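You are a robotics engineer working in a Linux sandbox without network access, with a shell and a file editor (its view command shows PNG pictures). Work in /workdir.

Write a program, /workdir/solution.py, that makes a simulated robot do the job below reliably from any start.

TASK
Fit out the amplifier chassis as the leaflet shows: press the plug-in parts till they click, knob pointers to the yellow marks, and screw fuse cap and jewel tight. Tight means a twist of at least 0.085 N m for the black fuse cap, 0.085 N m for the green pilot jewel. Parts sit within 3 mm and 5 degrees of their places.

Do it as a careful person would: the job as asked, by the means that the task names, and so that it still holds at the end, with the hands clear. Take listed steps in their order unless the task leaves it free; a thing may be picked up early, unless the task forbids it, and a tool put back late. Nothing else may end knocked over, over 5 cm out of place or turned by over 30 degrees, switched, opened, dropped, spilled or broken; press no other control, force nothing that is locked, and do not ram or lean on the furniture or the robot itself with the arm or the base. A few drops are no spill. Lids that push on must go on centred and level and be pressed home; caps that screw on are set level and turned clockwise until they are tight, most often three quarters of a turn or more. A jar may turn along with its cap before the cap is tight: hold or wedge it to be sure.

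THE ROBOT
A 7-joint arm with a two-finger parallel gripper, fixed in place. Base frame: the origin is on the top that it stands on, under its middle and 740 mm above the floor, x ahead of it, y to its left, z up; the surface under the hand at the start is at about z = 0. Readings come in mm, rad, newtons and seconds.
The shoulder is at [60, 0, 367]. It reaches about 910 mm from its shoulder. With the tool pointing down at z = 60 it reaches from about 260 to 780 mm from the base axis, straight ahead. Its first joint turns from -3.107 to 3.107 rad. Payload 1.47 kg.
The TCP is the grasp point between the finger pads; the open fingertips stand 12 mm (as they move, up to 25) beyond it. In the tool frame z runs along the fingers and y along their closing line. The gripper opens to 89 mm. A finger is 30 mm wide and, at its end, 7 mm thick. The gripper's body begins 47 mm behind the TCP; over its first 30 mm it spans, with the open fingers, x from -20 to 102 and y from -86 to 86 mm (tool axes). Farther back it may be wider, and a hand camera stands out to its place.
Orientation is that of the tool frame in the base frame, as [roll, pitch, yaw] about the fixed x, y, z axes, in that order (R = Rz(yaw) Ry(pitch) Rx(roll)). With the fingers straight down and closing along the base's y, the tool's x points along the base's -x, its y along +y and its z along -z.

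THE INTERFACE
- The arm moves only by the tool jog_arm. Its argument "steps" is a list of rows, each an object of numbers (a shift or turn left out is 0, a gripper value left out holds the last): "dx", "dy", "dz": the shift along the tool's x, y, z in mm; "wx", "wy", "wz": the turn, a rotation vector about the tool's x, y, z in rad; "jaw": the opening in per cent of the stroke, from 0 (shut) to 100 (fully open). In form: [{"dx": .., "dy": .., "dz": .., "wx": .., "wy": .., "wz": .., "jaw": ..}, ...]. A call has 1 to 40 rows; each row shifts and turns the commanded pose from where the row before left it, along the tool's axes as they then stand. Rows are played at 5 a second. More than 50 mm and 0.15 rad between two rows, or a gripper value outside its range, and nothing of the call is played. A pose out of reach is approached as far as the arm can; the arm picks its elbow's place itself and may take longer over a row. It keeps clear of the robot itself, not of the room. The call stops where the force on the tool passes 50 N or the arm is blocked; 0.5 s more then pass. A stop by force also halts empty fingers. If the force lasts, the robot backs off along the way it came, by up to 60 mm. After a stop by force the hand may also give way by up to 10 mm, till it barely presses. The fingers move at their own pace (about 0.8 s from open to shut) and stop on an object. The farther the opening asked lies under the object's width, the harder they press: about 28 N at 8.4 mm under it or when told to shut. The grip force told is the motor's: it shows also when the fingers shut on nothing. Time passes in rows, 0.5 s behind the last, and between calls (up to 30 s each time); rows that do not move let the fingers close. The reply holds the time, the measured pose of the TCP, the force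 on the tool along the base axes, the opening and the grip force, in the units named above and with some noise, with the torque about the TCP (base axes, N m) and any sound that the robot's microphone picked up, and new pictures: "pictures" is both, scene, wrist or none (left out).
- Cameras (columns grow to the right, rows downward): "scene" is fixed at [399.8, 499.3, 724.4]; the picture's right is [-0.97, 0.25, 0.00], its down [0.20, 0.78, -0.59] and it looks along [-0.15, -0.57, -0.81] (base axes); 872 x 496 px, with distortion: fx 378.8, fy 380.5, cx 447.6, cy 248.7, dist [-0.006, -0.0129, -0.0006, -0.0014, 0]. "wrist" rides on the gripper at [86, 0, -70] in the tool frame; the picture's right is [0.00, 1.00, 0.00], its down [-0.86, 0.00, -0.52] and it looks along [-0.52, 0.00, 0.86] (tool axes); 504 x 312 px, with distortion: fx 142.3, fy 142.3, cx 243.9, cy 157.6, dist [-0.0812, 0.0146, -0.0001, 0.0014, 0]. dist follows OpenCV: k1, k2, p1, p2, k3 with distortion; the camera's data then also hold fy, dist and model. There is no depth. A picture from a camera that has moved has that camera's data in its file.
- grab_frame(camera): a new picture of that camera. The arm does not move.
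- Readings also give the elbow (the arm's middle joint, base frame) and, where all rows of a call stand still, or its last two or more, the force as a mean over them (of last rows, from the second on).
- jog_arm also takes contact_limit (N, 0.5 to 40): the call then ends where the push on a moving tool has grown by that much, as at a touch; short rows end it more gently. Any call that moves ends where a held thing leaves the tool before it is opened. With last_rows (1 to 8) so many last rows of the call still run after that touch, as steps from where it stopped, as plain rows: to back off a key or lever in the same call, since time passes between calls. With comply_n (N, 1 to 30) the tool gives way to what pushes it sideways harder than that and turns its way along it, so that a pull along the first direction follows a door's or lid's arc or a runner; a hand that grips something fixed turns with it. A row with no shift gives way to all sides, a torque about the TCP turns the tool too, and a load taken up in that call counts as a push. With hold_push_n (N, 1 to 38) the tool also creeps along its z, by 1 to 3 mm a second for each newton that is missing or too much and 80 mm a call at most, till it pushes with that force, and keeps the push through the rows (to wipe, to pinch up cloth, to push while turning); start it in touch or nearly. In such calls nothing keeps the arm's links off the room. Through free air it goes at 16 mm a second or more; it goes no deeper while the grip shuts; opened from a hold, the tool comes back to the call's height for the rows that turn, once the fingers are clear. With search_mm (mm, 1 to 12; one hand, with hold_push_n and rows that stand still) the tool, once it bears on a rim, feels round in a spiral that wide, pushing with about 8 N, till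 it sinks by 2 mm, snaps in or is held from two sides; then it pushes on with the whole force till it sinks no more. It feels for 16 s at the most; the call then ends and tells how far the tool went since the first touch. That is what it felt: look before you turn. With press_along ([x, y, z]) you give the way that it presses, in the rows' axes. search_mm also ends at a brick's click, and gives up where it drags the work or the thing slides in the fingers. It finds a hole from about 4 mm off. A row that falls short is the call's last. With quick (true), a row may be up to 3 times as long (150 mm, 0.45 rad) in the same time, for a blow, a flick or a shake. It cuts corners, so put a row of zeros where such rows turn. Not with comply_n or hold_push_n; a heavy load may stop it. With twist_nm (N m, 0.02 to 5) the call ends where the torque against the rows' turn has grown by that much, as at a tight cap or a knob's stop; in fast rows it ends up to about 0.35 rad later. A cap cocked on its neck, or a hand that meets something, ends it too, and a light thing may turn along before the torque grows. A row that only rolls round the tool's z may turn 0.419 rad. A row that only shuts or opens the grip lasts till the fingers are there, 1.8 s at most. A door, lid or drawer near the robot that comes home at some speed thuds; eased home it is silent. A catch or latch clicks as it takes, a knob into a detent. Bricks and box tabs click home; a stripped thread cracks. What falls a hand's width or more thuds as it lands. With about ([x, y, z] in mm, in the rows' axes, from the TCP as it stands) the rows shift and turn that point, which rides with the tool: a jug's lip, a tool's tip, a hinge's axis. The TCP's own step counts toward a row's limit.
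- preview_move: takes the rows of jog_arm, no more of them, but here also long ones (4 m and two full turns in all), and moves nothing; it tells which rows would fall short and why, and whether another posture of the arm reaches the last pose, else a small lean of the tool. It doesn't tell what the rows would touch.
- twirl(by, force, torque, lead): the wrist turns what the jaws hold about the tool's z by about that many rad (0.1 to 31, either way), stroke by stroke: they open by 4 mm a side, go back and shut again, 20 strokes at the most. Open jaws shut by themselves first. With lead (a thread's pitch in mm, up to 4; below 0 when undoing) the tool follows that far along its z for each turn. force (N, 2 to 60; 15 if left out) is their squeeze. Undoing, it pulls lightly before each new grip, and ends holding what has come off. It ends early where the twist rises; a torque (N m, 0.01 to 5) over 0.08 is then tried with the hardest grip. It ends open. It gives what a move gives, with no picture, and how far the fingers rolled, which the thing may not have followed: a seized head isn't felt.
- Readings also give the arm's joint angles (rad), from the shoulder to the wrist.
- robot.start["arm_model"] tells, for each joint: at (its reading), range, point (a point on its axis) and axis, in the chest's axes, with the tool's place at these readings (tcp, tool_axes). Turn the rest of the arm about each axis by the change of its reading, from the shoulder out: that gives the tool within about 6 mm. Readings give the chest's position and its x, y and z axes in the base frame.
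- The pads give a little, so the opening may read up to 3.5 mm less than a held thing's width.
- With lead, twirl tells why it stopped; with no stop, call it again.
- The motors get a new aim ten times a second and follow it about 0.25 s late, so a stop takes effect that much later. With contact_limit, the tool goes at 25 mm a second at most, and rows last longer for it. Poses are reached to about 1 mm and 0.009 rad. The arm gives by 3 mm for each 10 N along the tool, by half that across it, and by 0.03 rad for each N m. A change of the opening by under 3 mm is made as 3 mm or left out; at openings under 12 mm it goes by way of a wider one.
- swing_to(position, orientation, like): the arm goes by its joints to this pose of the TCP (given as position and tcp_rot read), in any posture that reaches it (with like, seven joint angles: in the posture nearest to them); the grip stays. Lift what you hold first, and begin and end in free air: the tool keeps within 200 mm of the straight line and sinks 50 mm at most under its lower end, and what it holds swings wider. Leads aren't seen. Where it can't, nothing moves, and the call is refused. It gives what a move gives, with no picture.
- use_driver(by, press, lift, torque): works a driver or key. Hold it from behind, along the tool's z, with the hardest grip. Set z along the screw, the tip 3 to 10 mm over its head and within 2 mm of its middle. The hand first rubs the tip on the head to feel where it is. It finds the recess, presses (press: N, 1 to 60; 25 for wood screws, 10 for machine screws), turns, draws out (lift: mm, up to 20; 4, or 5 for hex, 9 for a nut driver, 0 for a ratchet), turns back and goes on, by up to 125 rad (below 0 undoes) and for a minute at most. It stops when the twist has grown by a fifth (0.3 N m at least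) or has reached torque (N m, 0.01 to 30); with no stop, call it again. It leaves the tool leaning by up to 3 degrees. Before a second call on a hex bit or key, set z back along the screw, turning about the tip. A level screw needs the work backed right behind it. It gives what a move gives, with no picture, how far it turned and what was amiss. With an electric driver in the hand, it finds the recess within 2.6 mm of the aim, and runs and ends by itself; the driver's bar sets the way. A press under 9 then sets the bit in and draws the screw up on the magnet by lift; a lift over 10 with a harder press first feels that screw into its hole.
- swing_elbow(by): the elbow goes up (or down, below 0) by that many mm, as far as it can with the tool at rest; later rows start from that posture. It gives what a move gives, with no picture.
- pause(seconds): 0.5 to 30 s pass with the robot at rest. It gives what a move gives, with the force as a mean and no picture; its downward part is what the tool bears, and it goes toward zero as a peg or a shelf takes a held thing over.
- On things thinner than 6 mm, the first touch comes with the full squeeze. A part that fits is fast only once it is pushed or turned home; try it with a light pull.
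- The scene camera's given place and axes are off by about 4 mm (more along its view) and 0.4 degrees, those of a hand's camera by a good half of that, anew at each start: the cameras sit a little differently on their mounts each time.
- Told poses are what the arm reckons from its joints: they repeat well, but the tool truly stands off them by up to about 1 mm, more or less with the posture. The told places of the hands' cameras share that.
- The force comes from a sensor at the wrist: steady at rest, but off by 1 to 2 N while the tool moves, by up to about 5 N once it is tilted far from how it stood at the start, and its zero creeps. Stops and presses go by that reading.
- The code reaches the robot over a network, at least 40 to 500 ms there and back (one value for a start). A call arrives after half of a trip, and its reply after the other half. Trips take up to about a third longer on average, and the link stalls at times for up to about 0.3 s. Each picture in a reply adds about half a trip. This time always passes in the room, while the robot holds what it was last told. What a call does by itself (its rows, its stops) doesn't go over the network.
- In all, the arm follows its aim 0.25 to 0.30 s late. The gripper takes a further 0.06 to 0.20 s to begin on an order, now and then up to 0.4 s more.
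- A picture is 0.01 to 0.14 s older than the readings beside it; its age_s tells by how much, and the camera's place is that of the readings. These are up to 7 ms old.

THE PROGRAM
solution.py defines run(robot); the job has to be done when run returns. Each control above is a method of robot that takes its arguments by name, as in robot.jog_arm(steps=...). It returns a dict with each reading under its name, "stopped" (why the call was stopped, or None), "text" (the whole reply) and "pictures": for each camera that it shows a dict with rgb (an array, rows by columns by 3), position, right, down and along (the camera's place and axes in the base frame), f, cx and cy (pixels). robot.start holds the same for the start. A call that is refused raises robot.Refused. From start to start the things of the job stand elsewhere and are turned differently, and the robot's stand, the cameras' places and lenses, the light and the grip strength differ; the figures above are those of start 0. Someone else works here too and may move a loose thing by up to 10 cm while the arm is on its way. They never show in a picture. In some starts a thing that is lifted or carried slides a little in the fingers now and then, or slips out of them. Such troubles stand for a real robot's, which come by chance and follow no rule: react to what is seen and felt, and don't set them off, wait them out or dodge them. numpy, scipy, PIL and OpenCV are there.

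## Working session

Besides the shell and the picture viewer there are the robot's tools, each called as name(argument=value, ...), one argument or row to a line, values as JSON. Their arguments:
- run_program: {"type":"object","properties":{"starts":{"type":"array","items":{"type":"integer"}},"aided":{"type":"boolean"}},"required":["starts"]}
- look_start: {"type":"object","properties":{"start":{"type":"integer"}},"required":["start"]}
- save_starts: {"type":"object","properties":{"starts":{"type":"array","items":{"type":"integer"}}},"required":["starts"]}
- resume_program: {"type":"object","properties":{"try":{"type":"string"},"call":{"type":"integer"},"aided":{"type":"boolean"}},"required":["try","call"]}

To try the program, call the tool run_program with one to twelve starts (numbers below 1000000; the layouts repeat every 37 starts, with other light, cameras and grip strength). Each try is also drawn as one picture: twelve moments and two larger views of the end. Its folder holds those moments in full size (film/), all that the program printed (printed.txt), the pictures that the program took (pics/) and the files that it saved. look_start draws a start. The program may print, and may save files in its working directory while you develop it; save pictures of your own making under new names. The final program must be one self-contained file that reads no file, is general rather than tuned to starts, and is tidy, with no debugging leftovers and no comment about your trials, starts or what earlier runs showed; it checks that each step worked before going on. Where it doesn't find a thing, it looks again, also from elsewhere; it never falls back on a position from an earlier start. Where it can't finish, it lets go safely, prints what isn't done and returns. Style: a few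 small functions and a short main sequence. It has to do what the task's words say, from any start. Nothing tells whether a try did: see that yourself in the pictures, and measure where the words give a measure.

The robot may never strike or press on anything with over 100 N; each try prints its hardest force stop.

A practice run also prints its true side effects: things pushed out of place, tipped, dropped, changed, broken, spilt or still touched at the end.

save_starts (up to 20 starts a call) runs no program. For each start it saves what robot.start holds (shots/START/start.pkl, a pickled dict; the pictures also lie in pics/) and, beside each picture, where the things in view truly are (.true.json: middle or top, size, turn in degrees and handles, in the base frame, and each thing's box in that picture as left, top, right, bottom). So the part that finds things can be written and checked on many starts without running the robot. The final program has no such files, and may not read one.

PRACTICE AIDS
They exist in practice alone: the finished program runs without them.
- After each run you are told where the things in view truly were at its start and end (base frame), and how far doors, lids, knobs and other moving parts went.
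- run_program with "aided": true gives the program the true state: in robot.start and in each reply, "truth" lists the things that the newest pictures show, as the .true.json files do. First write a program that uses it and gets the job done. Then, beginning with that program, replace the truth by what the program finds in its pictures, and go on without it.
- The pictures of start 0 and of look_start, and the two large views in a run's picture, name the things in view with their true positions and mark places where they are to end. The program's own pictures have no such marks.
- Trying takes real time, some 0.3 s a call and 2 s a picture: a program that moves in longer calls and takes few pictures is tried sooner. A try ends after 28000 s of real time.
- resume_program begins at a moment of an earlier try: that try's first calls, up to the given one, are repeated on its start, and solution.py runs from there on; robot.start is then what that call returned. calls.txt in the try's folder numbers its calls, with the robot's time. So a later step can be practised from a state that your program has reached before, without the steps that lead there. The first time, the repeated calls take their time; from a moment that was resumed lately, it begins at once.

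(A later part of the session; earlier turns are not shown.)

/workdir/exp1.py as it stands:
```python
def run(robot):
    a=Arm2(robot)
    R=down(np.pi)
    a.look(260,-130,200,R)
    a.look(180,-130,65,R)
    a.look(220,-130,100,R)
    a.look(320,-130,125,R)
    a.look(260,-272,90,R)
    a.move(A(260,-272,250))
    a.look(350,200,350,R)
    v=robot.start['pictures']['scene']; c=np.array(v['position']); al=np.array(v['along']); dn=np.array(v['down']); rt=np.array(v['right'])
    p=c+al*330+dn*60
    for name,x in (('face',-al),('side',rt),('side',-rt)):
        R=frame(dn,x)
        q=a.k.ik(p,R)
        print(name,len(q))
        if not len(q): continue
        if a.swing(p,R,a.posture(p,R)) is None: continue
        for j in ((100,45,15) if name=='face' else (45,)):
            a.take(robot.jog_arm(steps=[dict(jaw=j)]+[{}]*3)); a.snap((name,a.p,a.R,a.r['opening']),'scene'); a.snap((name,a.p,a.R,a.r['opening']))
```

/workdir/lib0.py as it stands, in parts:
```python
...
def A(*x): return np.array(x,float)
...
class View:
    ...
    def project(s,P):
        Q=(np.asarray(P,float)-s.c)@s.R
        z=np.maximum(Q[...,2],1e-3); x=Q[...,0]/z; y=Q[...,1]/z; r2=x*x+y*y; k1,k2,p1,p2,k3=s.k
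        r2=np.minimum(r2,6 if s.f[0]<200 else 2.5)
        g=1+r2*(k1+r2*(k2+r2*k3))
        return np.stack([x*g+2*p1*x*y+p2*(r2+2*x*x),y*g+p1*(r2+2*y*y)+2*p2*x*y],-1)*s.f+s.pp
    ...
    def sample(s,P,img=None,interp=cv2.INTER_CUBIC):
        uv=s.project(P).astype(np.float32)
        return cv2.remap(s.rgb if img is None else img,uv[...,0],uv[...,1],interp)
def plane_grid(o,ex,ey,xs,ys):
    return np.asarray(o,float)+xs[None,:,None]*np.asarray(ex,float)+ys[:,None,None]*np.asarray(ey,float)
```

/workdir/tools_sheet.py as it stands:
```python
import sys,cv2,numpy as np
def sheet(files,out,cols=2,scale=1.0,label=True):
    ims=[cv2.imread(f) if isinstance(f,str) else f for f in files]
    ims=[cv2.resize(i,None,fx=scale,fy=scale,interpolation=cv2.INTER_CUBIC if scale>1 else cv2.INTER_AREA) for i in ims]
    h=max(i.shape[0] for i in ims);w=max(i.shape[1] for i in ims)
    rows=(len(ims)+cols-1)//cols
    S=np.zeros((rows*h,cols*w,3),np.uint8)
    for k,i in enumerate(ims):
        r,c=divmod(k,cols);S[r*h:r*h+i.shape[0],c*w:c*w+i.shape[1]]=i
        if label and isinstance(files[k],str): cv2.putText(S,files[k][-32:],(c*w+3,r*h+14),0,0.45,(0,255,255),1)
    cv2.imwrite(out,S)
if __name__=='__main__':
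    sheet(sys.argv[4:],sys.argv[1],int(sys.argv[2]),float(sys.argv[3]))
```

View /workdir/v/a.png

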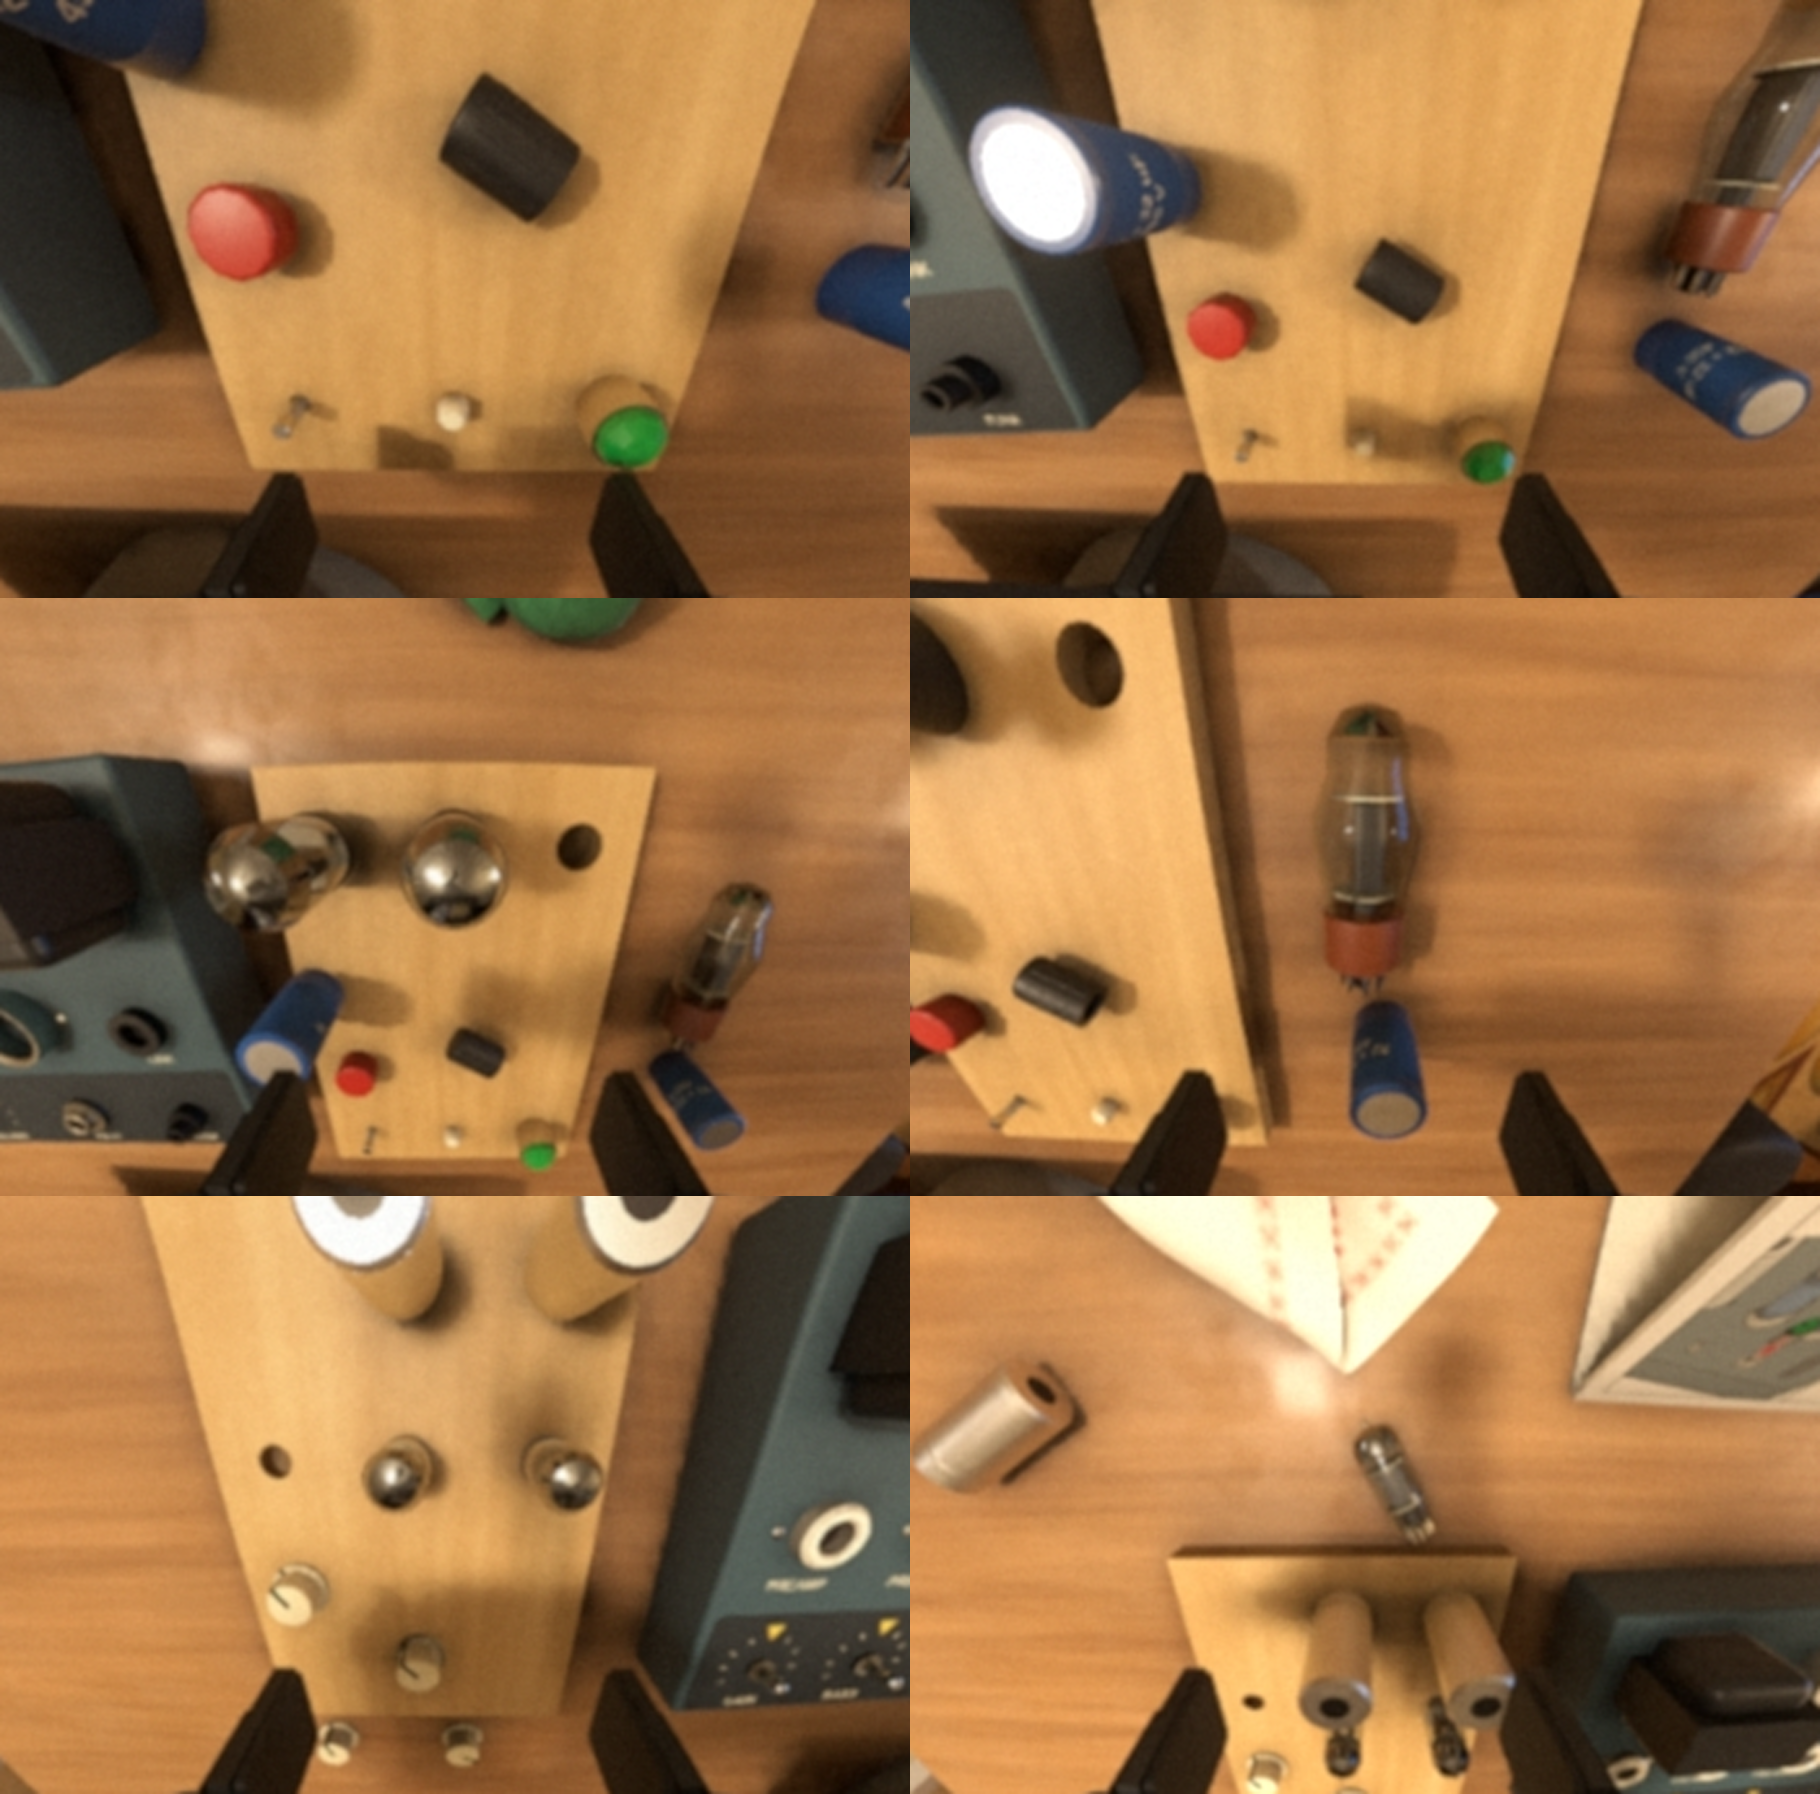

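View /workdir/v/b.png

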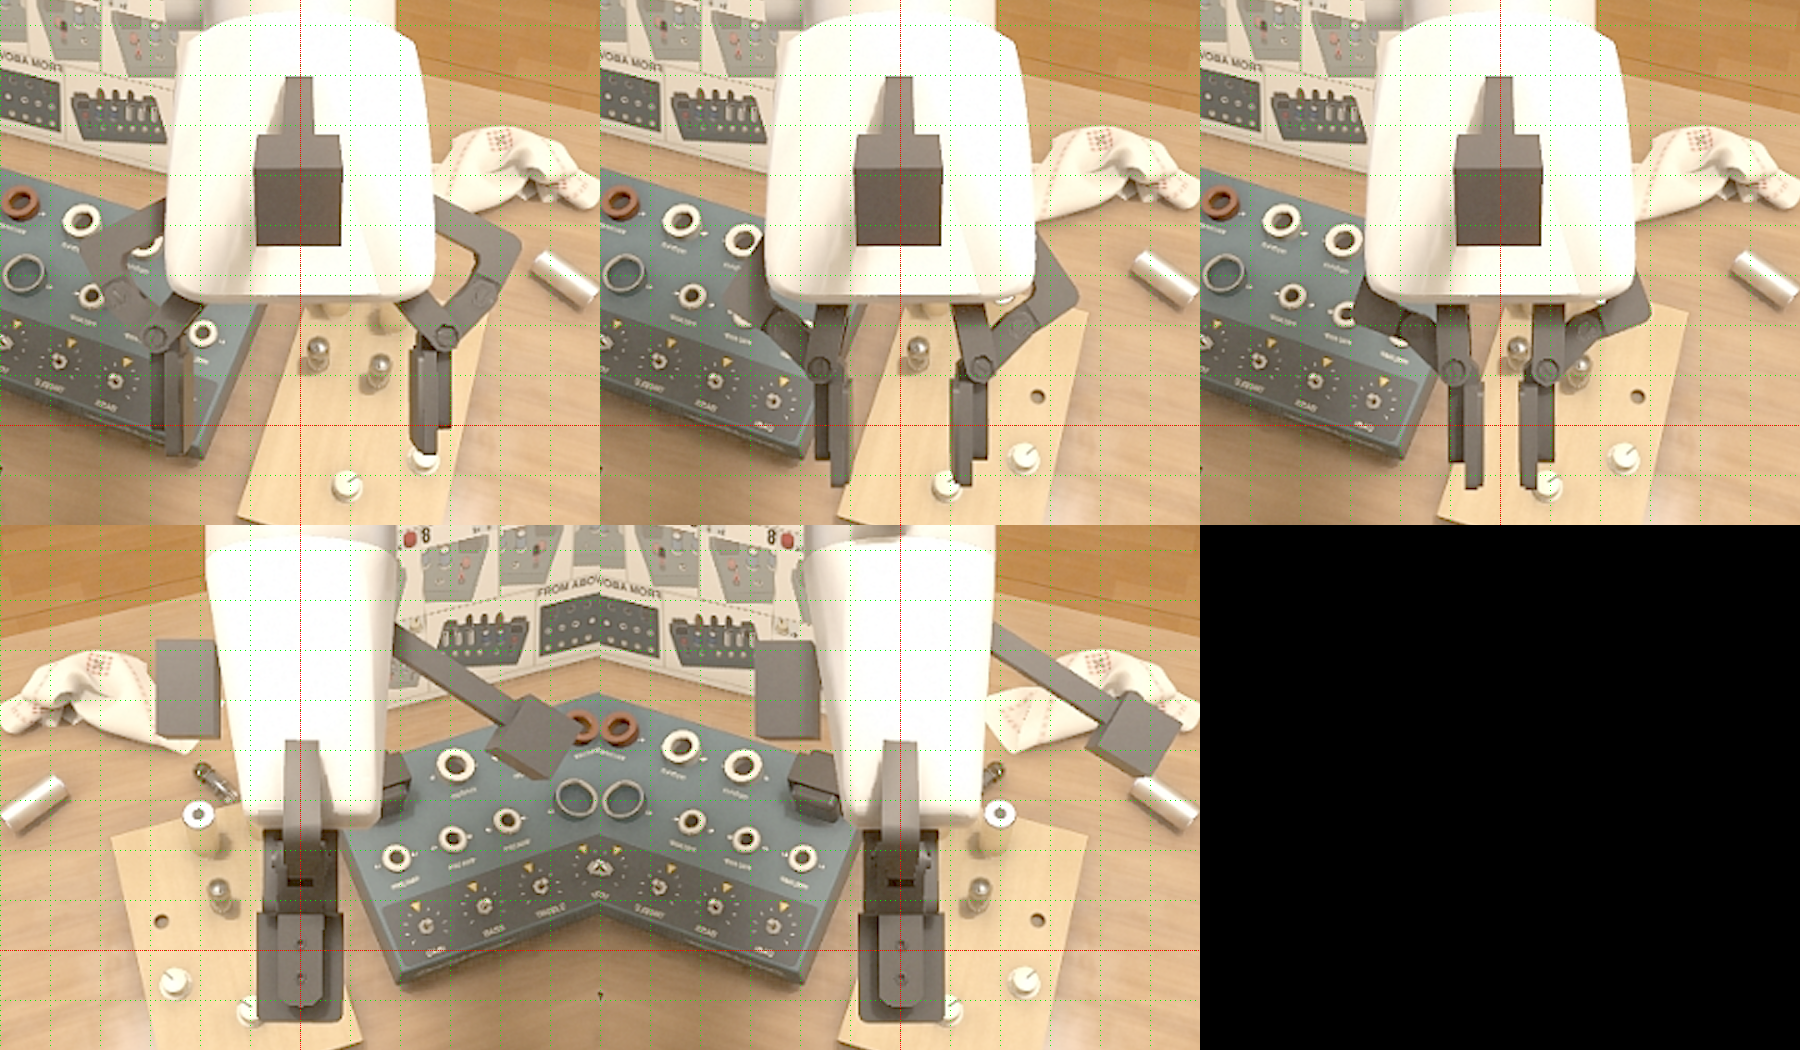

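```bash
cd /workdir; cat > m1.py <<'E'
from lib0 import *
from tools_sheet import sheet
from scipy.optimize import least_squares
L=pickle.load(open('runs/008_start6/log.pkl','rb'))
V=[View(r['pictures']['wrist']) for n,r in L[:8]]
a=np.radians(-87);ex=A(np.cos(a),np.sin(a),0);ey=A(-np.sin(a),np.cos(a),0);o=A(312,175,0)
# deck height by photo-consistency over the printed strip
for z in np.arange(40,56,1.):
    G=plane_grid(o+A(0,0,z),ex,ey,np.arange(-170,20,.5),np.arange(-45,-25,.5))
    I=[cv2.cvtColor(V[i].sample(G),cv2.COLOR_RGB2GRAY).astype(float) for i in (0,1)]
    print(z,np.corrcoef(I[0].ravel(),I[1].ravel())[0,1].round(3),end='; ')
z=45
G=plane_grid(o+A(0,0,z),ex,ey,np.arange(-200,200,.22),np.arange(110,-110,-.22))
acc=0;ws=0
for v in V:
    d=np.linalg.norm((G-v.c)[...,:2],axis=-1); uv=v.project(G)
    w=np.exp(-d/5)*((uv[...,1]>2)&(uv[...,1]<180)&(uv[...,0]>2)&(uv[...,0]<500))+1e-40
    acc=acc+v.sample(G)*w[...,None];ws=ws+w
im=(acc/ws[...,None]).astype(np.uint8)[...,::-1].copy()
for t in range(-180,200,20):
    c=int((t+200)/.22);im[::6,c]=(0,255,0);cv2.putText(im,str(t),(c,12),0,.4,(0,255,0))
for t in range(-100,110,20):
    c=int((110-t)/.22);im[c,::6]=(0,255,0);cv2.putText(im,str(t),(0,c),0,.4,(0,255,0))
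cv2.imwrite('v/a.png',im)
E
python3 m1.py
```

```text
40.0 0.436; 41.0 0.455; 42.0 0.469; 43.0 0.481; 44.0 0.493; 45.0 0.506; 46.0 0.517; 47.0 0.524; 48.0 0.523; 49.0 0.523; 50.0 0.535; 51.0 0.558; 52.0 0.572; 53.0 0.558; 54.0 0.52; 55.0 0.461; 
```

View /workdir/v/a.png

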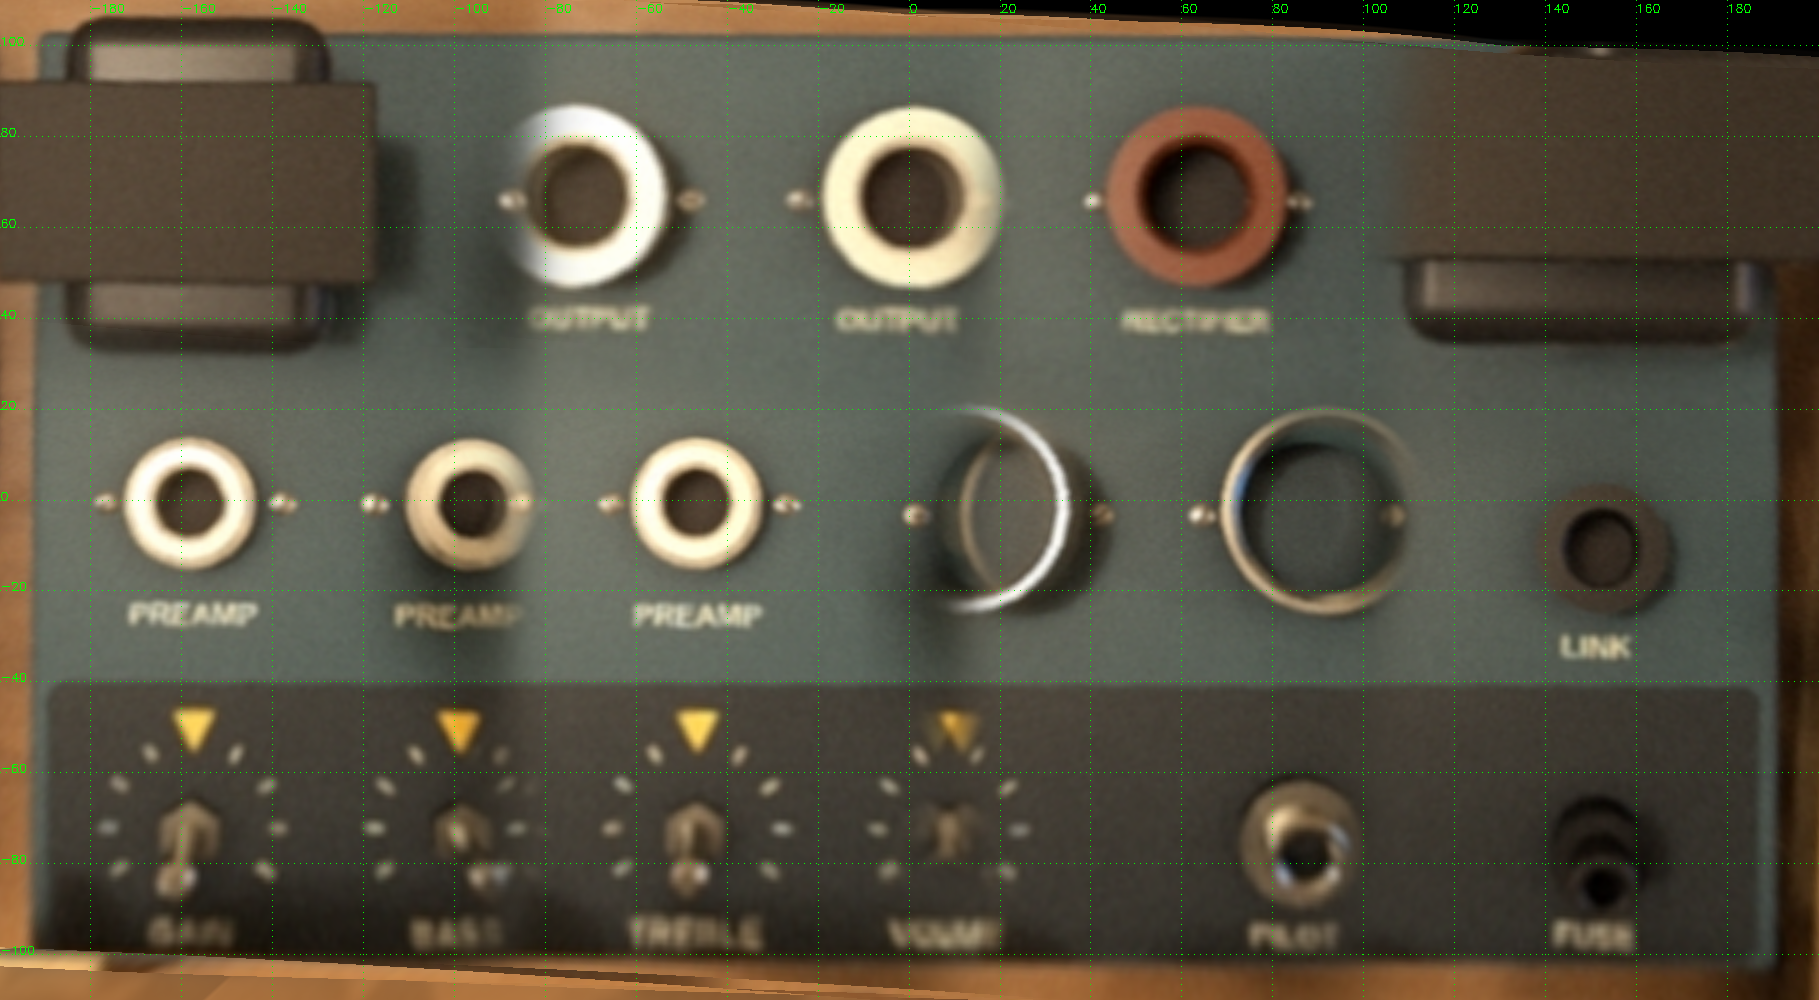

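```bash
mkdir -p /workdir/src; cd /workdir; cat > src/a_geom.py <<'E'
import cv2
import numpy as np
from scipy.optimize import least_squares
from scipy.spatial.transform import Rotation

# ---------------------------------------------------------------- geometry

UP = np.array([0.0, 0.0, 1.0])


def vec(*values):
    return np.array(values, float)


def norm(v):
    return np.sqrt(dot(v, v))


def dot(a, b):
    return np.einsum("...i,...i->...", a, b)


def unit(v):
    return v / np.maximum(norm(v), 1e-9)[..., None]


def wrap(angle):
    return (angle + np.pi) % (2 * np.pi) - np.pi


def heading(angle):
    """The level unit vector at this angle from the base's x."""
    return np.stack([np.cos(angle), np.sin(angle), np.zeros(np.shape(angle))], -1)


def turn(axis, angle):
    """Rotation matrices about x, y or z (axis 0, 1 or 2)."""
    j, k = (axis + 1) % 3, (axis + 2) % 3
    R = np.zeros(np.shape(angle) + (3, 3))
    R[..., axis, axis] = 1
    R[..., j, j] = R[..., k, k] = np.cos(angle)
    R[..., k, j], R[..., j, k] = np.sin(angle), -np.sin(angle)
    return R


def frame(z, x):
    """Rotation matrices with this z axis and an x axis as near as can be to x."""
    z = unit(z)
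    x = unit(x - z * dot(x, z)[..., None])
    return np.stack(np.broadcast_arrays(x, np.cross(z, x), z), -1)


def rotvec(R):
    return Rotation.from_matrix(R).as_rotvec()


def rotation(v):
    return Rotation.from_rotvec(v).as_matrix()


def angle_between(a, b):
    return np.arctan2(norm(np.cross(a, b)), dot(a, b))


def grid(*axes):
    """All combinations of the values, one column for each axis."""
    return np.stack(np.meshgrid(*axes, indexing="ij"), -1).reshape(-1, len(axes)).astype(float)


class Box:
    def __init__(self, centre, half, R=np.eye(3)):
        self.centre, self.half, self.R = np.asarray(centre, float), np.asarray(half, float), R

    def distance(self, points):
        d = np.abs((points - self.centre) @ self.R) - self.half
        return norm(np.maximum(d, 0)) + np.minimum(d.max(-1), 0)


class Cylinder:
    def __init__(self, foot, axis, length, radius):
        self.centre, self.axis = foot + axis * length / 2, axis
        self.half = vec(radius, length / 2)

    def distance(self, points):
        offset = points - self.centre
        along = offset @ self.axis
        a = np.sqrt(np.maximum(dot(offset, offset) - along ** 2, 0)) - self.half[0]
        b = np.abs(along) - self.half[1]
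        return np.hypot(np.maximum(a, 0), np.maximum(b, 0)) + np.minimum(np.maximum(a, b), 0)


def clearance(balls, solids, far=40.0):
    """Least gap between sets of balls (..., n, [x, y, z, radius]) and the table or the solids."""
    points, radii = balls[..., :3], balls[..., 3]
    gap = np.minimum(points[..., 2] - radii, far)
    flat = points.reshape(-1, 3)
    low, high, reach = flat.min(0), flat.max(0), radii.max() + far
    for solid in solids:
        if norm(np.clip(solid.centre, low, high) - solid.centre) < norm(solid.half) + reach:
            gap = np.minimum(gap, solid.distance(points) - radii)
    return gap.min(-1)


def carried(balls, p, R):
    """Balls given in a frame, placed at the poses (p, R) of that frame."""
    points = p[..., None, :] + balls[:, :3] @ np.swapaxes(R, -1, -2)
    return np.concatenate([points, np.broadcast_to(balls[:, 3:], points.shape[:-1] + (1,))], -1)

E
cat > src/b_arm.py <<'E'

# ---------------------------------------------------------------- the robot's shape and motion

SHOULDER = vec(60, 0, 367)
UPPER_ARM, FOREARM, WRIST = vec(52.5, 0, 293), vec(-77.5, 0, 342.5), vec(-76, 0, 247)
STAND = [Box((5, 40, 85), (135, 170, 15)), Cylinder(vec(0, 0, 0), UP, 70, 110),
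         Cylinder(vec(60, 0, 100), UP, 12, 64), Cylinder(vec(60, 0, 100), UP, 190, 48)]
POLE = Cylinder(vec(-100, 170, 100), UP, 900, 35)
FULL_OPENING = 88.9
PAD_WIDTH, PAD_LENGTH = 30.0, 37.0


def fingertip(opening):
    """How far the fingertips stand beyond the TCP."""
    return np.sqrt(55.0 ** 2 - (opening / 2 - 9) ** 2) - 30


def hand_balls(opening):
    """The gripper and its camera as balls in the tool frame."""
    y, z = opening / 2, fingertip(opening)
    finger = [grid(np.linspace(-12.5, 12.5, 5), [y + 3.5], z - 3.5 - vec(0, 6, 13, 21, 29, 37), [3.5]),
              grid([-4, 4], [y + 9.5], [z - 12], [4.5]), grid([-3, 3], [y + 12], [z - 21], [6]),
              grid([0], [y + 13], [z - 31], [9]), grid([-8, 8], [y + 11], [z - 47], [8]),
              grid([0], [y + 19], [z - 44], [9]), grid([0], [y + 26], [z - 59], [9]),
              grid([0], [0.75 * y + 46], [-40 - 0.72 * y], [11])]
    body = [grid([-10, 5, 19], np.linspace(-41, 41, 5), [-61], [13]),
            grid([-7, 13], [-31, 0, 31], [-84, -110], [23]), grid([0], [-12, 12], [-135, -160], [40]),
            grid([-46], [-12, 12], [-97, -113], [16]), grid([93], [0], [-85], [20]),
            grid([66], [0], [-104], [12]), grid([0], [0], [-200, -240], [48])]
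    finger = np.concatenate(finger)
    return np.concatenate([finger, finger * (1, -1, 1, 1)] + body)


def forward(q):
    """The tool's pose, and the arm's links as balls, at joint angles q."""
    R3 = turn(2, q[..., 0]) @ turn(1, q[..., 1]) @ turn(2, q[..., 2])
    R4 = R3 @ turn(1, q[..., 3])
    R6 = R4 @ turn(2, q[..., 4]) @ turn(1, q[..., 5])
    elbow = SHOULDER + R3 @ UPPER_ARM
    wrist = elbow + R4 @ FOREARM
    links = [carried(grid([0], [0], [-100], [62]), elbow, R3), carried(grid([0], [-45, 45], [0], [58]), elbow, R3),
             carried(grid([0], [0], [-260, -180, -100], [52]), wrist, R4),
             carried(grid([0], [-40, 40], [0], [50]), wrist, R6)]
    return wrist + R6 @ WRIST, R6 @ turn(2, q[..., 6] + np.pi), np.concatenate(links, -2)


def postures(p, R, limits, q7=np.linspace(-2.95, 2.95, 60)):
    """All joint angles that give this tool pose, over a range of angles of the last joint."""
    R6 = R @ turn(2, -q7 - np.pi)
    span = p - R6 @ WRIST - SHOULDER
    d, l1, l2 = norm(span), norm(UPPER_ARM), norm(FOREARM)
    sx, sz = dot(span, R6[..., 0]), dot(span, R6[..., 2])
    with np.errstate(invalid="ignore"):
        q4 = np.arccos((d * d - l1 * l1 - l2 * l2) / (2 * l1 * l2))
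        q4 += np.arctan2(UPPER_ARM[0], UPPER_ARM[2]) - np.arctan2(FOREARM[0], FOREARM[2])
        span4 = FOREARM + turn(1, -q4) @ UPPER_ARM
        spread = np.arccos(span4[:, 2] / np.hypot(sx, sz))
    found = []
    for side in (1, -1):
        q6 = wrap(-np.arctan2(sx, sz) - side * spread)
        R5 = R6 @ turn(1, -q6)
        q5 = wrap(np.arctan2(0, span4[:, 0]) - np.arctan2(dot(span, R5[..., 1]), dot(span, R5[..., 0])))
        R3 = R5 @ turn(2, -q5) @ turn(1, -q4)
        q1, q3 = np.arctan2(R3[:, 1, 2], R3[:, 0, 2]), np.arctan2(R3[:, 2, 1], -R3[:, 2, 0])
        q2 = np.arccos(np.clip(R3[:, 2, 2], -1, 1))
        found += [np.stack([q1, q2, q3, q4, q5, q6, q7], 1),
                  np.stack([wrap(q1 + np.pi), -q2, wrap(q3 + np.pi), q4, q5, q6, q7], 1)]
    q = np.concatenate(found)
    return q[((q > limits[0] + 0.06) & (q < limits[1] - 0.06)).all(1)]


def jacobian(q):
    """How the tool's place (in units of 300 mm) and turn follow from the joints."""
    p, R, _ = forward(np.concatenate([q[..., None, :], q[..., None, :] + 1e-4 * np.eye(7)], -2))
    W = R[..., 1:, :, :] @ np.swapaxes(R[..., :1, :, :], -1, -2)
    spin = np.stack([W[..., 2, 1], W[..., 0, 2], W[..., 1, 0]], -1)
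    return np.swapaxes(np.concatenate([(p[..., 1:, :] - p[..., :1, :]) / 300, spin], -1), -1, -2) / 1e-4


class Trouble(Exception):
    """A step did not go as planned."""


class Arm:
    def __init__(self, robot):
        self.robot = robot
        self.limits = np.array(robot.start["arm_model"]["range"]).T
        self.load = np.zeros((0, 4))
        self.note(robot.start)

    def note(self, reply):
        self.reply, self.q = reply, vec(*reply["joint angles"])
        self.p, self.R = vec(*reply["position"]), Rotation.from_euler("xyz", reply["tcp_rot"]).as_matrix()
        self.opening, self.force = reply["opening"], vec(*reply["contact_force"])
        return reply

    def jog(self, rows, **options):
        return self.note(self.robot.jog_arm(steps=rows, **options))

    def line(self, p, R=None, step=30.0, rest=0, **options):
        """Moves the tool straight to a pose, by step mm a row, and rests there for some rows."""
        R = self.R if R is None else R
        spin = rotvec(self.R.T @ R)
        n = int(np.clip(np.ceil(max(norm(p - self.p) / step, norm(spin) / 0.12)), 1, 40 - rest))
        shifts = [(p - self.p) / n @ self.R @ rotation(spin * i / n) for i in range(n)]
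        rows = [dict(zip(("dx", "dy", "dz", "wx", "wy", "wz"), map(float, [*s, *spin / n]))) for s in shifts]
        return self.jog(rows + [{}] * rest, **options)

    def jaws(self, opening):
        return self.jog([{"jaw": float(np.clip(100 * opening / FULL_OPENING, 0, 100))}])

    def body_clearance(self, q, solids, opening):
        """Gaps of the hand with its load, and of the links, to the solids and to the robot itself."""
        p, R, links = forward(q)
        hand = carried(np.concatenate([hand_balls(opening)[::2], hand_balls(opening)[-40:], self.load]), p, R)
        to_shoulder = (norm(hand[..., :3] - SHOULDER) - hand[..., 3] - 85).min(-1)
        to_forearm = (norm(hand[..., -40:, None, :3] - links[..., None, :5, :3])
                      - hand[..., -40:, None, 3] - links[..., None, :5, 3]).min((-1, -2))
        own = np.minimum(np.minimum(to_shoulder, to_forearm), clearance(hand, STAND + [POLE]))
        return clearance(hand, solids), np.minimum(clearance(links, solids + STAND + [POLE]), own + 15)

    def posture_for(self, poses, solids, opening):
        """Joint angles at the first pose from which the arm can run through the others, and their cost."""
        path = [postures(*poses[0], self.limits)]
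        if not len(path[0]):
            return None, np.inf
        cost = 0.12 * np.abs(path[0] - self.q).sum(1)
        for p, R in poses[1:]:
            nearby = postures(p, R, self.limits)
            if not len(nearby):
                return None, np.inf
            jump = norm(path[-1][:, None] - nearby)
            path.append(nearby[jump.argmin(1)])
            cost += jump.min(1) ** 2 + 10 * (jump.min(1) > 1.0)
        path = np.array(path)
        margin = np.minimum(path - self.limits[0], self.limits[1] - path).min((0, 2))
        weakest = np.linalg.svd(jacobian(path), compute_uv=False)[..., -1].min(0)
        gap = self.body_clearance(path, solids, opening)[1].min(0)
        elbow = forward(path)[2][..., 1:3, 2].mean((0, 2))
        cost += 4 * np.maximum(0.4 - margin, 0) + 20 * np.maximum(0.15 - weakest, 0) + (660 - elbow) / 200
        cost += (40 - gap) / 30 + 10 * (gap < 15)
        return (path[0, cost.argmin()], cost.min()) if cost.min() < 10 else (None, np.inf)

    def route(self, goal, solids):
        """Joint waypoints to the goal along which nothing is touched, or None."""
        ends = self.body_clearance(np.array([self.q, goal]), solids, self.opening)
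        t = np.linspace(0, 1, 13)[:, None]

        def free(a, b):
            q = a[..., None, :] + t * (b - a)[..., None, :]
            hand, links = self.body_clearance(q, solids, self.opening)
            away = np.minimum(norm(q - self.q), norm(q - goal))
            need = np.minimum(25, min(ends[0].min(), 10) - 1 + 40 * away)
            p = forward(q)[0]
            stray = norm(p - p[..., :1, :] - t * (p[..., -1:, :] - p[..., :1, :])).max(-1)
            sink = np.minimum(p[..., 0, 2], p[..., -1, 2]) - p[..., 2].min(-1)
            return ((hand > need) & (links > min(ends[1].min() - 1, 25))).all(-1) & (stray < 170) & (sink < 40)

        if free(self.q, goal):
            return [goal]
        rng = np.random.default_rng(0)
        for spread in np.repeat([0.12, 0.25, 0.45, 0.7], 2):
            for share in (vec(0.5), vec(0.2, 0.8), vec(0.05, 0.5, 0.95)):
                bend = spread * (rng.normal(size=(40, 1, 7)) + 0.4 * rng.normal(size=(40, len(share), 7)))
                vias = np.clip(self.q + share[:, None] * (goal - self.q) + bend, *(self.limits + [[0.1], [-0.1]]))
                ways = np.concatenate([np.tile(self.q, (40, 1, 1)), vias, np.tile(goal, (40, 1, 1))], 1)
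                for i in range(len(share) + 1):
                    ways = ways[free(ways[:, i], ways[:, i + 1])] if len(ways) else ways
                if len(ways):
                    return list(min(ways, key=lambda way: norm(np.diff(way, axis=0)).sum())[1:])
        return None

    def swing(self, goal, solids):
        """Goes by the joints to the posture goal."""
        way = self.route(goal, solids)
        if way is None:
            raise Trouble("no free way for the arm")
        for q in way:
            p, R, _ = forward(q)
            try:
                self.note(self.robot.swing_to(position=p.tolist(), like=q.tolist(),
                                              orientation=Rotation.from_matrix(R).as_euler("xyz").tolist()))
            except self.robot.Refused as refusal:
                raise Trouble(f"the arm refused: {refusal}") from None
            if self.reply["stopped"]:
                raise Trouble(f"the arm stopped: {self.reply['stopped']}")

E
cat > exp1.py <<'E'
import pickle,time,json
CAM_P=vec(86,0,-70)
def look_poses(C,T,off=np.radians(16)):
    d=unit(T-C); out=[]
    for a in np.arange(12)*np.pi/6:
        F=frame(d,heading(a)); R=F@turn(1,off)
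        out.append((C-R@CAM_P,R))
    return out
def run(robot):
    arm=Arm(robot); log=[('start',robot.start)]
    ch=[t for t in robot.start['truth'] if t['name']=='amplifier chassis'][0]
    o=vec(*ch['centre'])*(1,1,0); Rc=turn(2,np.radians(ch['yaw']))
    W=lambda x,y,z:o+Rc@vec(x,y,z)
    solids=[Box(W(0,0,55),(560,250,55),Rc),Box(W(0,330,140),(240,160,140),Rc)]
    def look(C,T,name,pick=None):
        c=[]
        for p,R in look_poses(C,T):
            if pick is not None and (R[:,0]@pick)<.75: continue
            if clearance(carried(hand_balls(89),p,R),solids)<5: continue
            q,cost=arm.posture_for([(p,R)],solids,89)
            if q is not None: c.append((cost,len(c),q))
        for cost,_,q in sorted(c)[:3]:
            try:
                t=time.process_time(); arm.swing(q,solids); print(name,q.round(2),(arm.q-q).round(2),round(cost,1),arm.reply['clock'],round(time.process_time()-t,2))
            except Trouble as e: print(name,e); continue
            log.append((name,robot.grab_frame(camera='wrist'))); return
        print(name,'no view',len(c))
    look(W(0,-20,420),W(0,0,50),'top')
    for s in (-1,1):
        for k,(x,y) in enumerate(((270,-60),(410,-60),(390,90),(270,90))):
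            look(W(s*x,y,260),W(s*(340+(x-340)*.5),15+(y-15)*.5,20),f'side{s}_{k}')
        look(W(s*230,0,240),W(s*370,0,20),f'out{s}',Rc@vec(-s,0,0))
        if s<0: look(W(0,-20,250),W(0,0,50),'chassis')
    pickle.dump(log,open('log.pkl','wb'))
E
cat src/a_geom.py src/b_arm.py exp1.py > solution.py
```

```text
(no output)
```

run_program(
  starts=[0,35],
  aided=true,
)

```text
start 0: the program ran to its end; ended at 37 s after 26 calls; force stops 0; side effects: none; picture: runs/010_start0/film.png
truly, at the start (base frame, mm): amplifier chassis middle [365.0, 27.0, 51.0], turned -136.0 degrees; blue filter capacitor middle [212.0, -226.0, 49.0], turned -74.0 degrees; blue filter capacitor middle [137.0, -250.0, 49.0], turned 139.0 degrees; black-based output valve middle [289.0, -251.0, 53.0], turned -135.0 degrees; black-based output valve middle [249.0, -291.0, 53.0], turned -135.0 degrees; brown-based rectifier valve middle [113.0, -371.0, 18.0], turned 167.0 degrees; preamp valve middle [833.0, 123.0, 11.0], turned -180.0 degrees; screening can middle [786.0, 172.0, 14.0], turned -55.0 degrees; preamp valve middle [642.0, 192.0, 41.0], turned -135.0 degrees; screening can middle [667.0, 164.0, 32.0], turned 175.0 degrees; preamp valve middle [602.0, 152.0, 41.0], turned -135.0 degrees; screening can middle [651.0, 89.0, 32.0], turned -162.0 degrees; cream pointer knob middle [639.0, 276.0, 28.0], turned -100.0 degrees; cream pointer knob middle [543.0, 174.0, 28.0], turned 95.0 degrees; cream pointer knob middle [556.0, 401.0, 10.0], turned -133.0 degrees; cream pointer knob middle [516.0, 308.0, 12.0], turned 41.0 degrees
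truly, at the end (base frame, mm): amplifier chassis middle [365.0, 27.0, 51.0], turned -136.0 degrees; blue filter capacitor middle [212.0, -226.0, 49.0], turned -74.0 degrees; blue filter capacitor middle [137.0, -250.0, 49.0], turned 139.0 degrees; white cartridge fuse middle [158.0, -120.0, 21.0], turned -135.0 degrees; black-based output valve middle [289.0, -251.0, 53.0], turned -135.0 degrees; black-based output valve middle [249.0, -291.0, 53.0], turned -135.0 degrees; brown-based rectifier valve middle [113.0, -371.0, 18.0], turned 167.0 degrees; preamp valve middle [833.0, 123.0, 11.0], turned -180.0 degrees; screening can middle [786.0, 172.0, 14.0], turned -55.0 degrees; preamp valve middle [642.0, 192.0, 41.0], turned -135.0 degrees; screening can middle [667.0, 164.0, 32.0], turned 175.0 degrees; preamp valve middle [602.0, 152.0, 41.0], turned -135.0 degrees; screening can middle [651.0, 89.0, 32.0], turned -162.0 degrees; cream pointer knob middle [639.0, 276.0, 28.0], turned -100.0 degrees; cream pointer knob middle [543.0, 174.0, 28.0], turned 95.0 degrees; cream pointer knob middle [556.0, 401.0, 10.0], turned -133.0 degrees
top [-0.88 -0.39  1.03  2.2   0.17  1.38  2.65] [ 0.02  0.01 -0.01  0.   -0.02 -0.    0.01] 0.4 1.9 0.0
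side-1_0 [ 0.16  0.38  0.55  2.2  -1.13  0.66  2.15] [ 0.03 -0.   -0.03  0.    0.01 -0.01 -0.  ] 0.8 4.8 0.0
side-1_1 [ 0.12  0.55  0.53  1.87 -0.72  0.74  0.55] [ 0.02 -0.01 -0.02  0.    0.02 -0.01 -0.01] 0.7 8.0 0.0
side-1_2 [ 0.13  0.6   0.31  1.69 -0.25  0.77  0.55] [-0.    0.    0.01 -0.   -0.01  0.    0.01] 0.5 9.9 0.0
side-1_3 [ 0.05  0.35  0.32  2.17 -0.31  0.41  1.15] [ 0.02 -0.   -0.02  0.    0.02 -0.   -0.02] 0.4 12.0 0.0
out-1 [ 0.31  0.41  0.17  2.03 -0.15  0.4   2.65] [ 0.03 -0.   -0.03  0.    0.04  0.   -0.03] 0.5 15.0 0.0
chassis [ 0.87 -0.08 -0.39  2.7  -0.58  0.72  2.55] [-0.21  0.    0.21  0.01  0.02 -0.01 -0.01] 0.4 17.2 0.0
side1_0 [ 0.38  0.26 -2.15  2.71 -2.59 -0.72 -0.15] [-0.07  0.04  0.04  0.02  0.06 -0.02 -0.08] 1.1 24.4 0.26
side1_1 [ 0.35  0.43 -1.86  2.62 -2.61 -0.72 -1.95] [ 0.   -0.01 -0.   -0.   -0.01  0.    0.01] 0.4 27.8 0.0
side1_2 [ 0.3   0.53 -1.51  2.44 -2.62 -0.75 -2.65] [-0.01 -0.03  0.03 -0.01 -0.04  0.01  0.04] 0.4 30.0 0.0
side1_3 [ 1.    0.6  -1.68  2.61 -2.7  -0.63 -2.65] [ 0.   -0.03  0.02 -0.01 -0.05  0.01  0.06] 0.6 32.2 0.0
out1 [ 0.59  0.68 -1.78  2.57 -2.62 -0.76  0.45] [-0.01  0.03 -0.    0.    0.03 -0.01 -0.04] 0.8 36.9 0.01

start 35: the program ran to its end; ended at 37 s after 24 calls; force stops 0; side effects: none; picture: runs/010_start35/film.png
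truly, at the start (base frame, mm): amplifier chassis middle [237.0, 71.0, 51.0], turned -86.0 degrees; blue filter capacitor middle [240.0, -234.0, 49.0], turned -169.0 degrees; blue filter capacitor middle [300.0, -363.0, 31.0], turned -51.0 degrees; white cartridge fuse middle [147.0, -173.0, 21.0], turned -90.0 degrees; black-based output valve middle [332.0, -173.0, 53.0], turned -90.0 degrees; black-based output valve middle [332.0, -230.0, 53.0], turned -90.0 degrees; brown-based rectifier valve middle [332.0, -287.0, 56.0], turned -90.0 degrees; preamp valve middle [407.0, 498.0, 11.0], turned -22.0 degrees; screening can middle [440.0, 449.0, 14.0], turned -167.0 degrees; preamp valve middle [268.0, 390.0, 41.0], turned -90.0 degrees; screening can middle [332.0, 390.0, 50.0], turned -90.0 degrees; preamp valve middle [268.0, 333.0, 41.0], turned -90.0 degrees; screening can middle [312.0, 339.0, 32.0], turned 133.0 degrees; cream pointer knob middle [207.0, 447.0, 28.0], turned -55.0 degrees; cream pointer knob middle [70.0, 288.0, 10.0], turned -159.0 degrees; cream pointer knob middle [89.0, 428.0, 10.0], turned -43.0 degrees
truly, at the end (base frame, mm): amplifier chassis middle [237.0, 71.0, 51.0], turned -86.0 degrees; blue filter capacitor middle [240.0, -234.0, 49.0], turned -169.0 degrees; blue filter capacitor middle [300.0, -363.0, 31.0], turned -51.0 degrees; white cartridge fuse middle [147.0, -173.0, 21.0], turned -90.0 degrees; black-based output valve middle [332.0, -173.0, 53.0], turned -90.0 degrees; black-based output valve middle [332.0, -230.0, 53.0], turned -90.0 degrees; brown-based rectifier valve middle [332.0, -287.0, 56.0], turned -90.0 degrees; preamp valve middle [407.0, 498.0, 11.0], turned -22.0 degrees; screening can middle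 [440.0, 449.0, 14.0], turned -167.0 degrees; preamp valve middle [268.0, 390.0, 41.0], turned -90.0 degrees; screening can middle [332.0, 390.0, 50.0], turned -90.0 degrees; preamp valve middle [268.0, 333.0, 41.0], turned -90.0 degrees; screening can middle [312.0, 339.0, 32.0], turned 133.0 degrees; cream pointer knob middle [207.0, 447.0, 28.0], turned -55.0 degrees; cream pointer knob middle [70.0, 288.0, 10.0], turned -159.0 degrees; cream pointer knob middle [89.0, 428.0, 10.0], turned -43.0 degrees
top [ 0.17 -0.76 -0.12  2.63  0.08  1.44 -2.55] [-0.01 -0.   -0.    0.    0.   -0.   -0.  ] 0.5 2.0 0.0
side-1_0 [ 0.34 -0.04  0.71  2.57  0.41  0.57 -2.45] [ 0.03  0.   -0.03  0.   -0.01 -0.    0.01] 0.4 4.7 0.0
side-1_1 [ 0.28  0.09  0.96  2.48 -0.13  0.5  -0.75] [ 0.07 -0.01 -0.07 -0.    0.03 -0.   -0.02] 0.4 8.2 0.0
side-1_2 [ 0.39  0.2   0.59  2.35  0.19  0.59 -0.75] [ 0.    0.   -0.    0.   -0.    0.    0.01] 0.2 10.2 0.0
side-1_3 [ 0.49 -0.14  0.52  2.77  1.02  0.33 -0.95] [-0.   -0.    0.01  0.   -0.01 -0.    0.02] 0.3 12.7 0.0
out-1 [ 0.12 -0.23  1.28  2.69  0.74  0.22  1.75] [-0.01  0.    0.01 -0.    0.   -0.    0.  ] 0.6 17.2 0.01
chassis [-0.01  0.28  1.15  2.58  2.48 -0.79  0.15] [ 0.   -0.   -0.    0.    0.    0.01 -0.01] 0.7 20.8 0.0
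side1_0 [-1.31  0.12  1.    2.54  2.47 -0.65 -0.25] [ 0.05 -0.01 -0.07 -0.01  0.03  0.01 -0.04] 0.3 23.8 0.0
side1_1 [-1.76  0.31  0.99  2.27  2.64 -0.7  -1.45] [-0.    0.    0.01  0.   -0.01 -0.    0.01] 0.4 26.7 0.0
side1_2 [-1.41  0.35  0.9   2.23  2.5  -0.74 -2.15] [ 0.    0.01  0.   -0.   -0.01 -0.01  0.01] 0.3 29.1 0.0
side1_3 [-1.11  0.19  1.11  2.64  2.13 -0.69 -1.25] [ 0.05 -0.02 -0.05 -0.    0.02  0.02 -0.01] 0.3 31.7 0.0
out1 [-1.22  0.27  0.82  2.34  2.31 -0.78  1.25] [ 0.08 -0.02 -0.09 -0.    0.04  0.02 -0.04] 0.5 36.0 0.01
```

```bash
cd /workdir; python3 - <<'E'
import pickle,cv2,numpy as np
from tools_sheet import sheet
for s in (0,35):
    L=pickle.load(open(f'runs/010_start{s}/log.pkl','rb'))
    seen={}
    for n,r in L:
        for t in r['truth']: seen[(t['name'],tuple(t['centre']))]=t
    print(len(seen))
    for k in sorted(seen):
        if not any(w in k[0] for w in('valve','knob','can','capac')) or 'block' in k[0]: print(seen[k])
L=pickle.load(open(f'runs/010_start0/log.pkl','rb'))
sheet([r['pictures']['wrist']['rgb'][...,::-1].copy() for n,r in L[1:]],'v/a.png',3,1.25)
E
```

```text
17
{'name': 'amplifier chassis', 'centre': [365.0, 27.0, 51.0], 'size': [380.0, 200.0, 102.0], 'yaw': -136.0, 'tilt': 0, 'foot_top_z': [0.0, 102.0]}
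{'name': 'white cartridge fuse', 'centre': [158.0, -120.0, 21.0], 'size': [6.0, 6.0, 32.0], 'yaw': -135.0, 'tilt': 0, 'foot_top_z': [5.0, 37.0]}
16
{'name': 'amplifier chassis', 'centre': [237.0, 71.0, 51.0], 'size': [380.0, 200.0, 102.0], 'yaw': -86.0, 'tilt': 0, 'foot_top_z': [0.0, 102.0]}
{'name': 'white cartridge fuse', 'centre': [147.0, -173.0, 21.0], 'size': [6.0, 6.0, 32.0], 'yaw': -90.0, 'tilt': 0, 'foot_top_z': [5.0, 37.0]}
```

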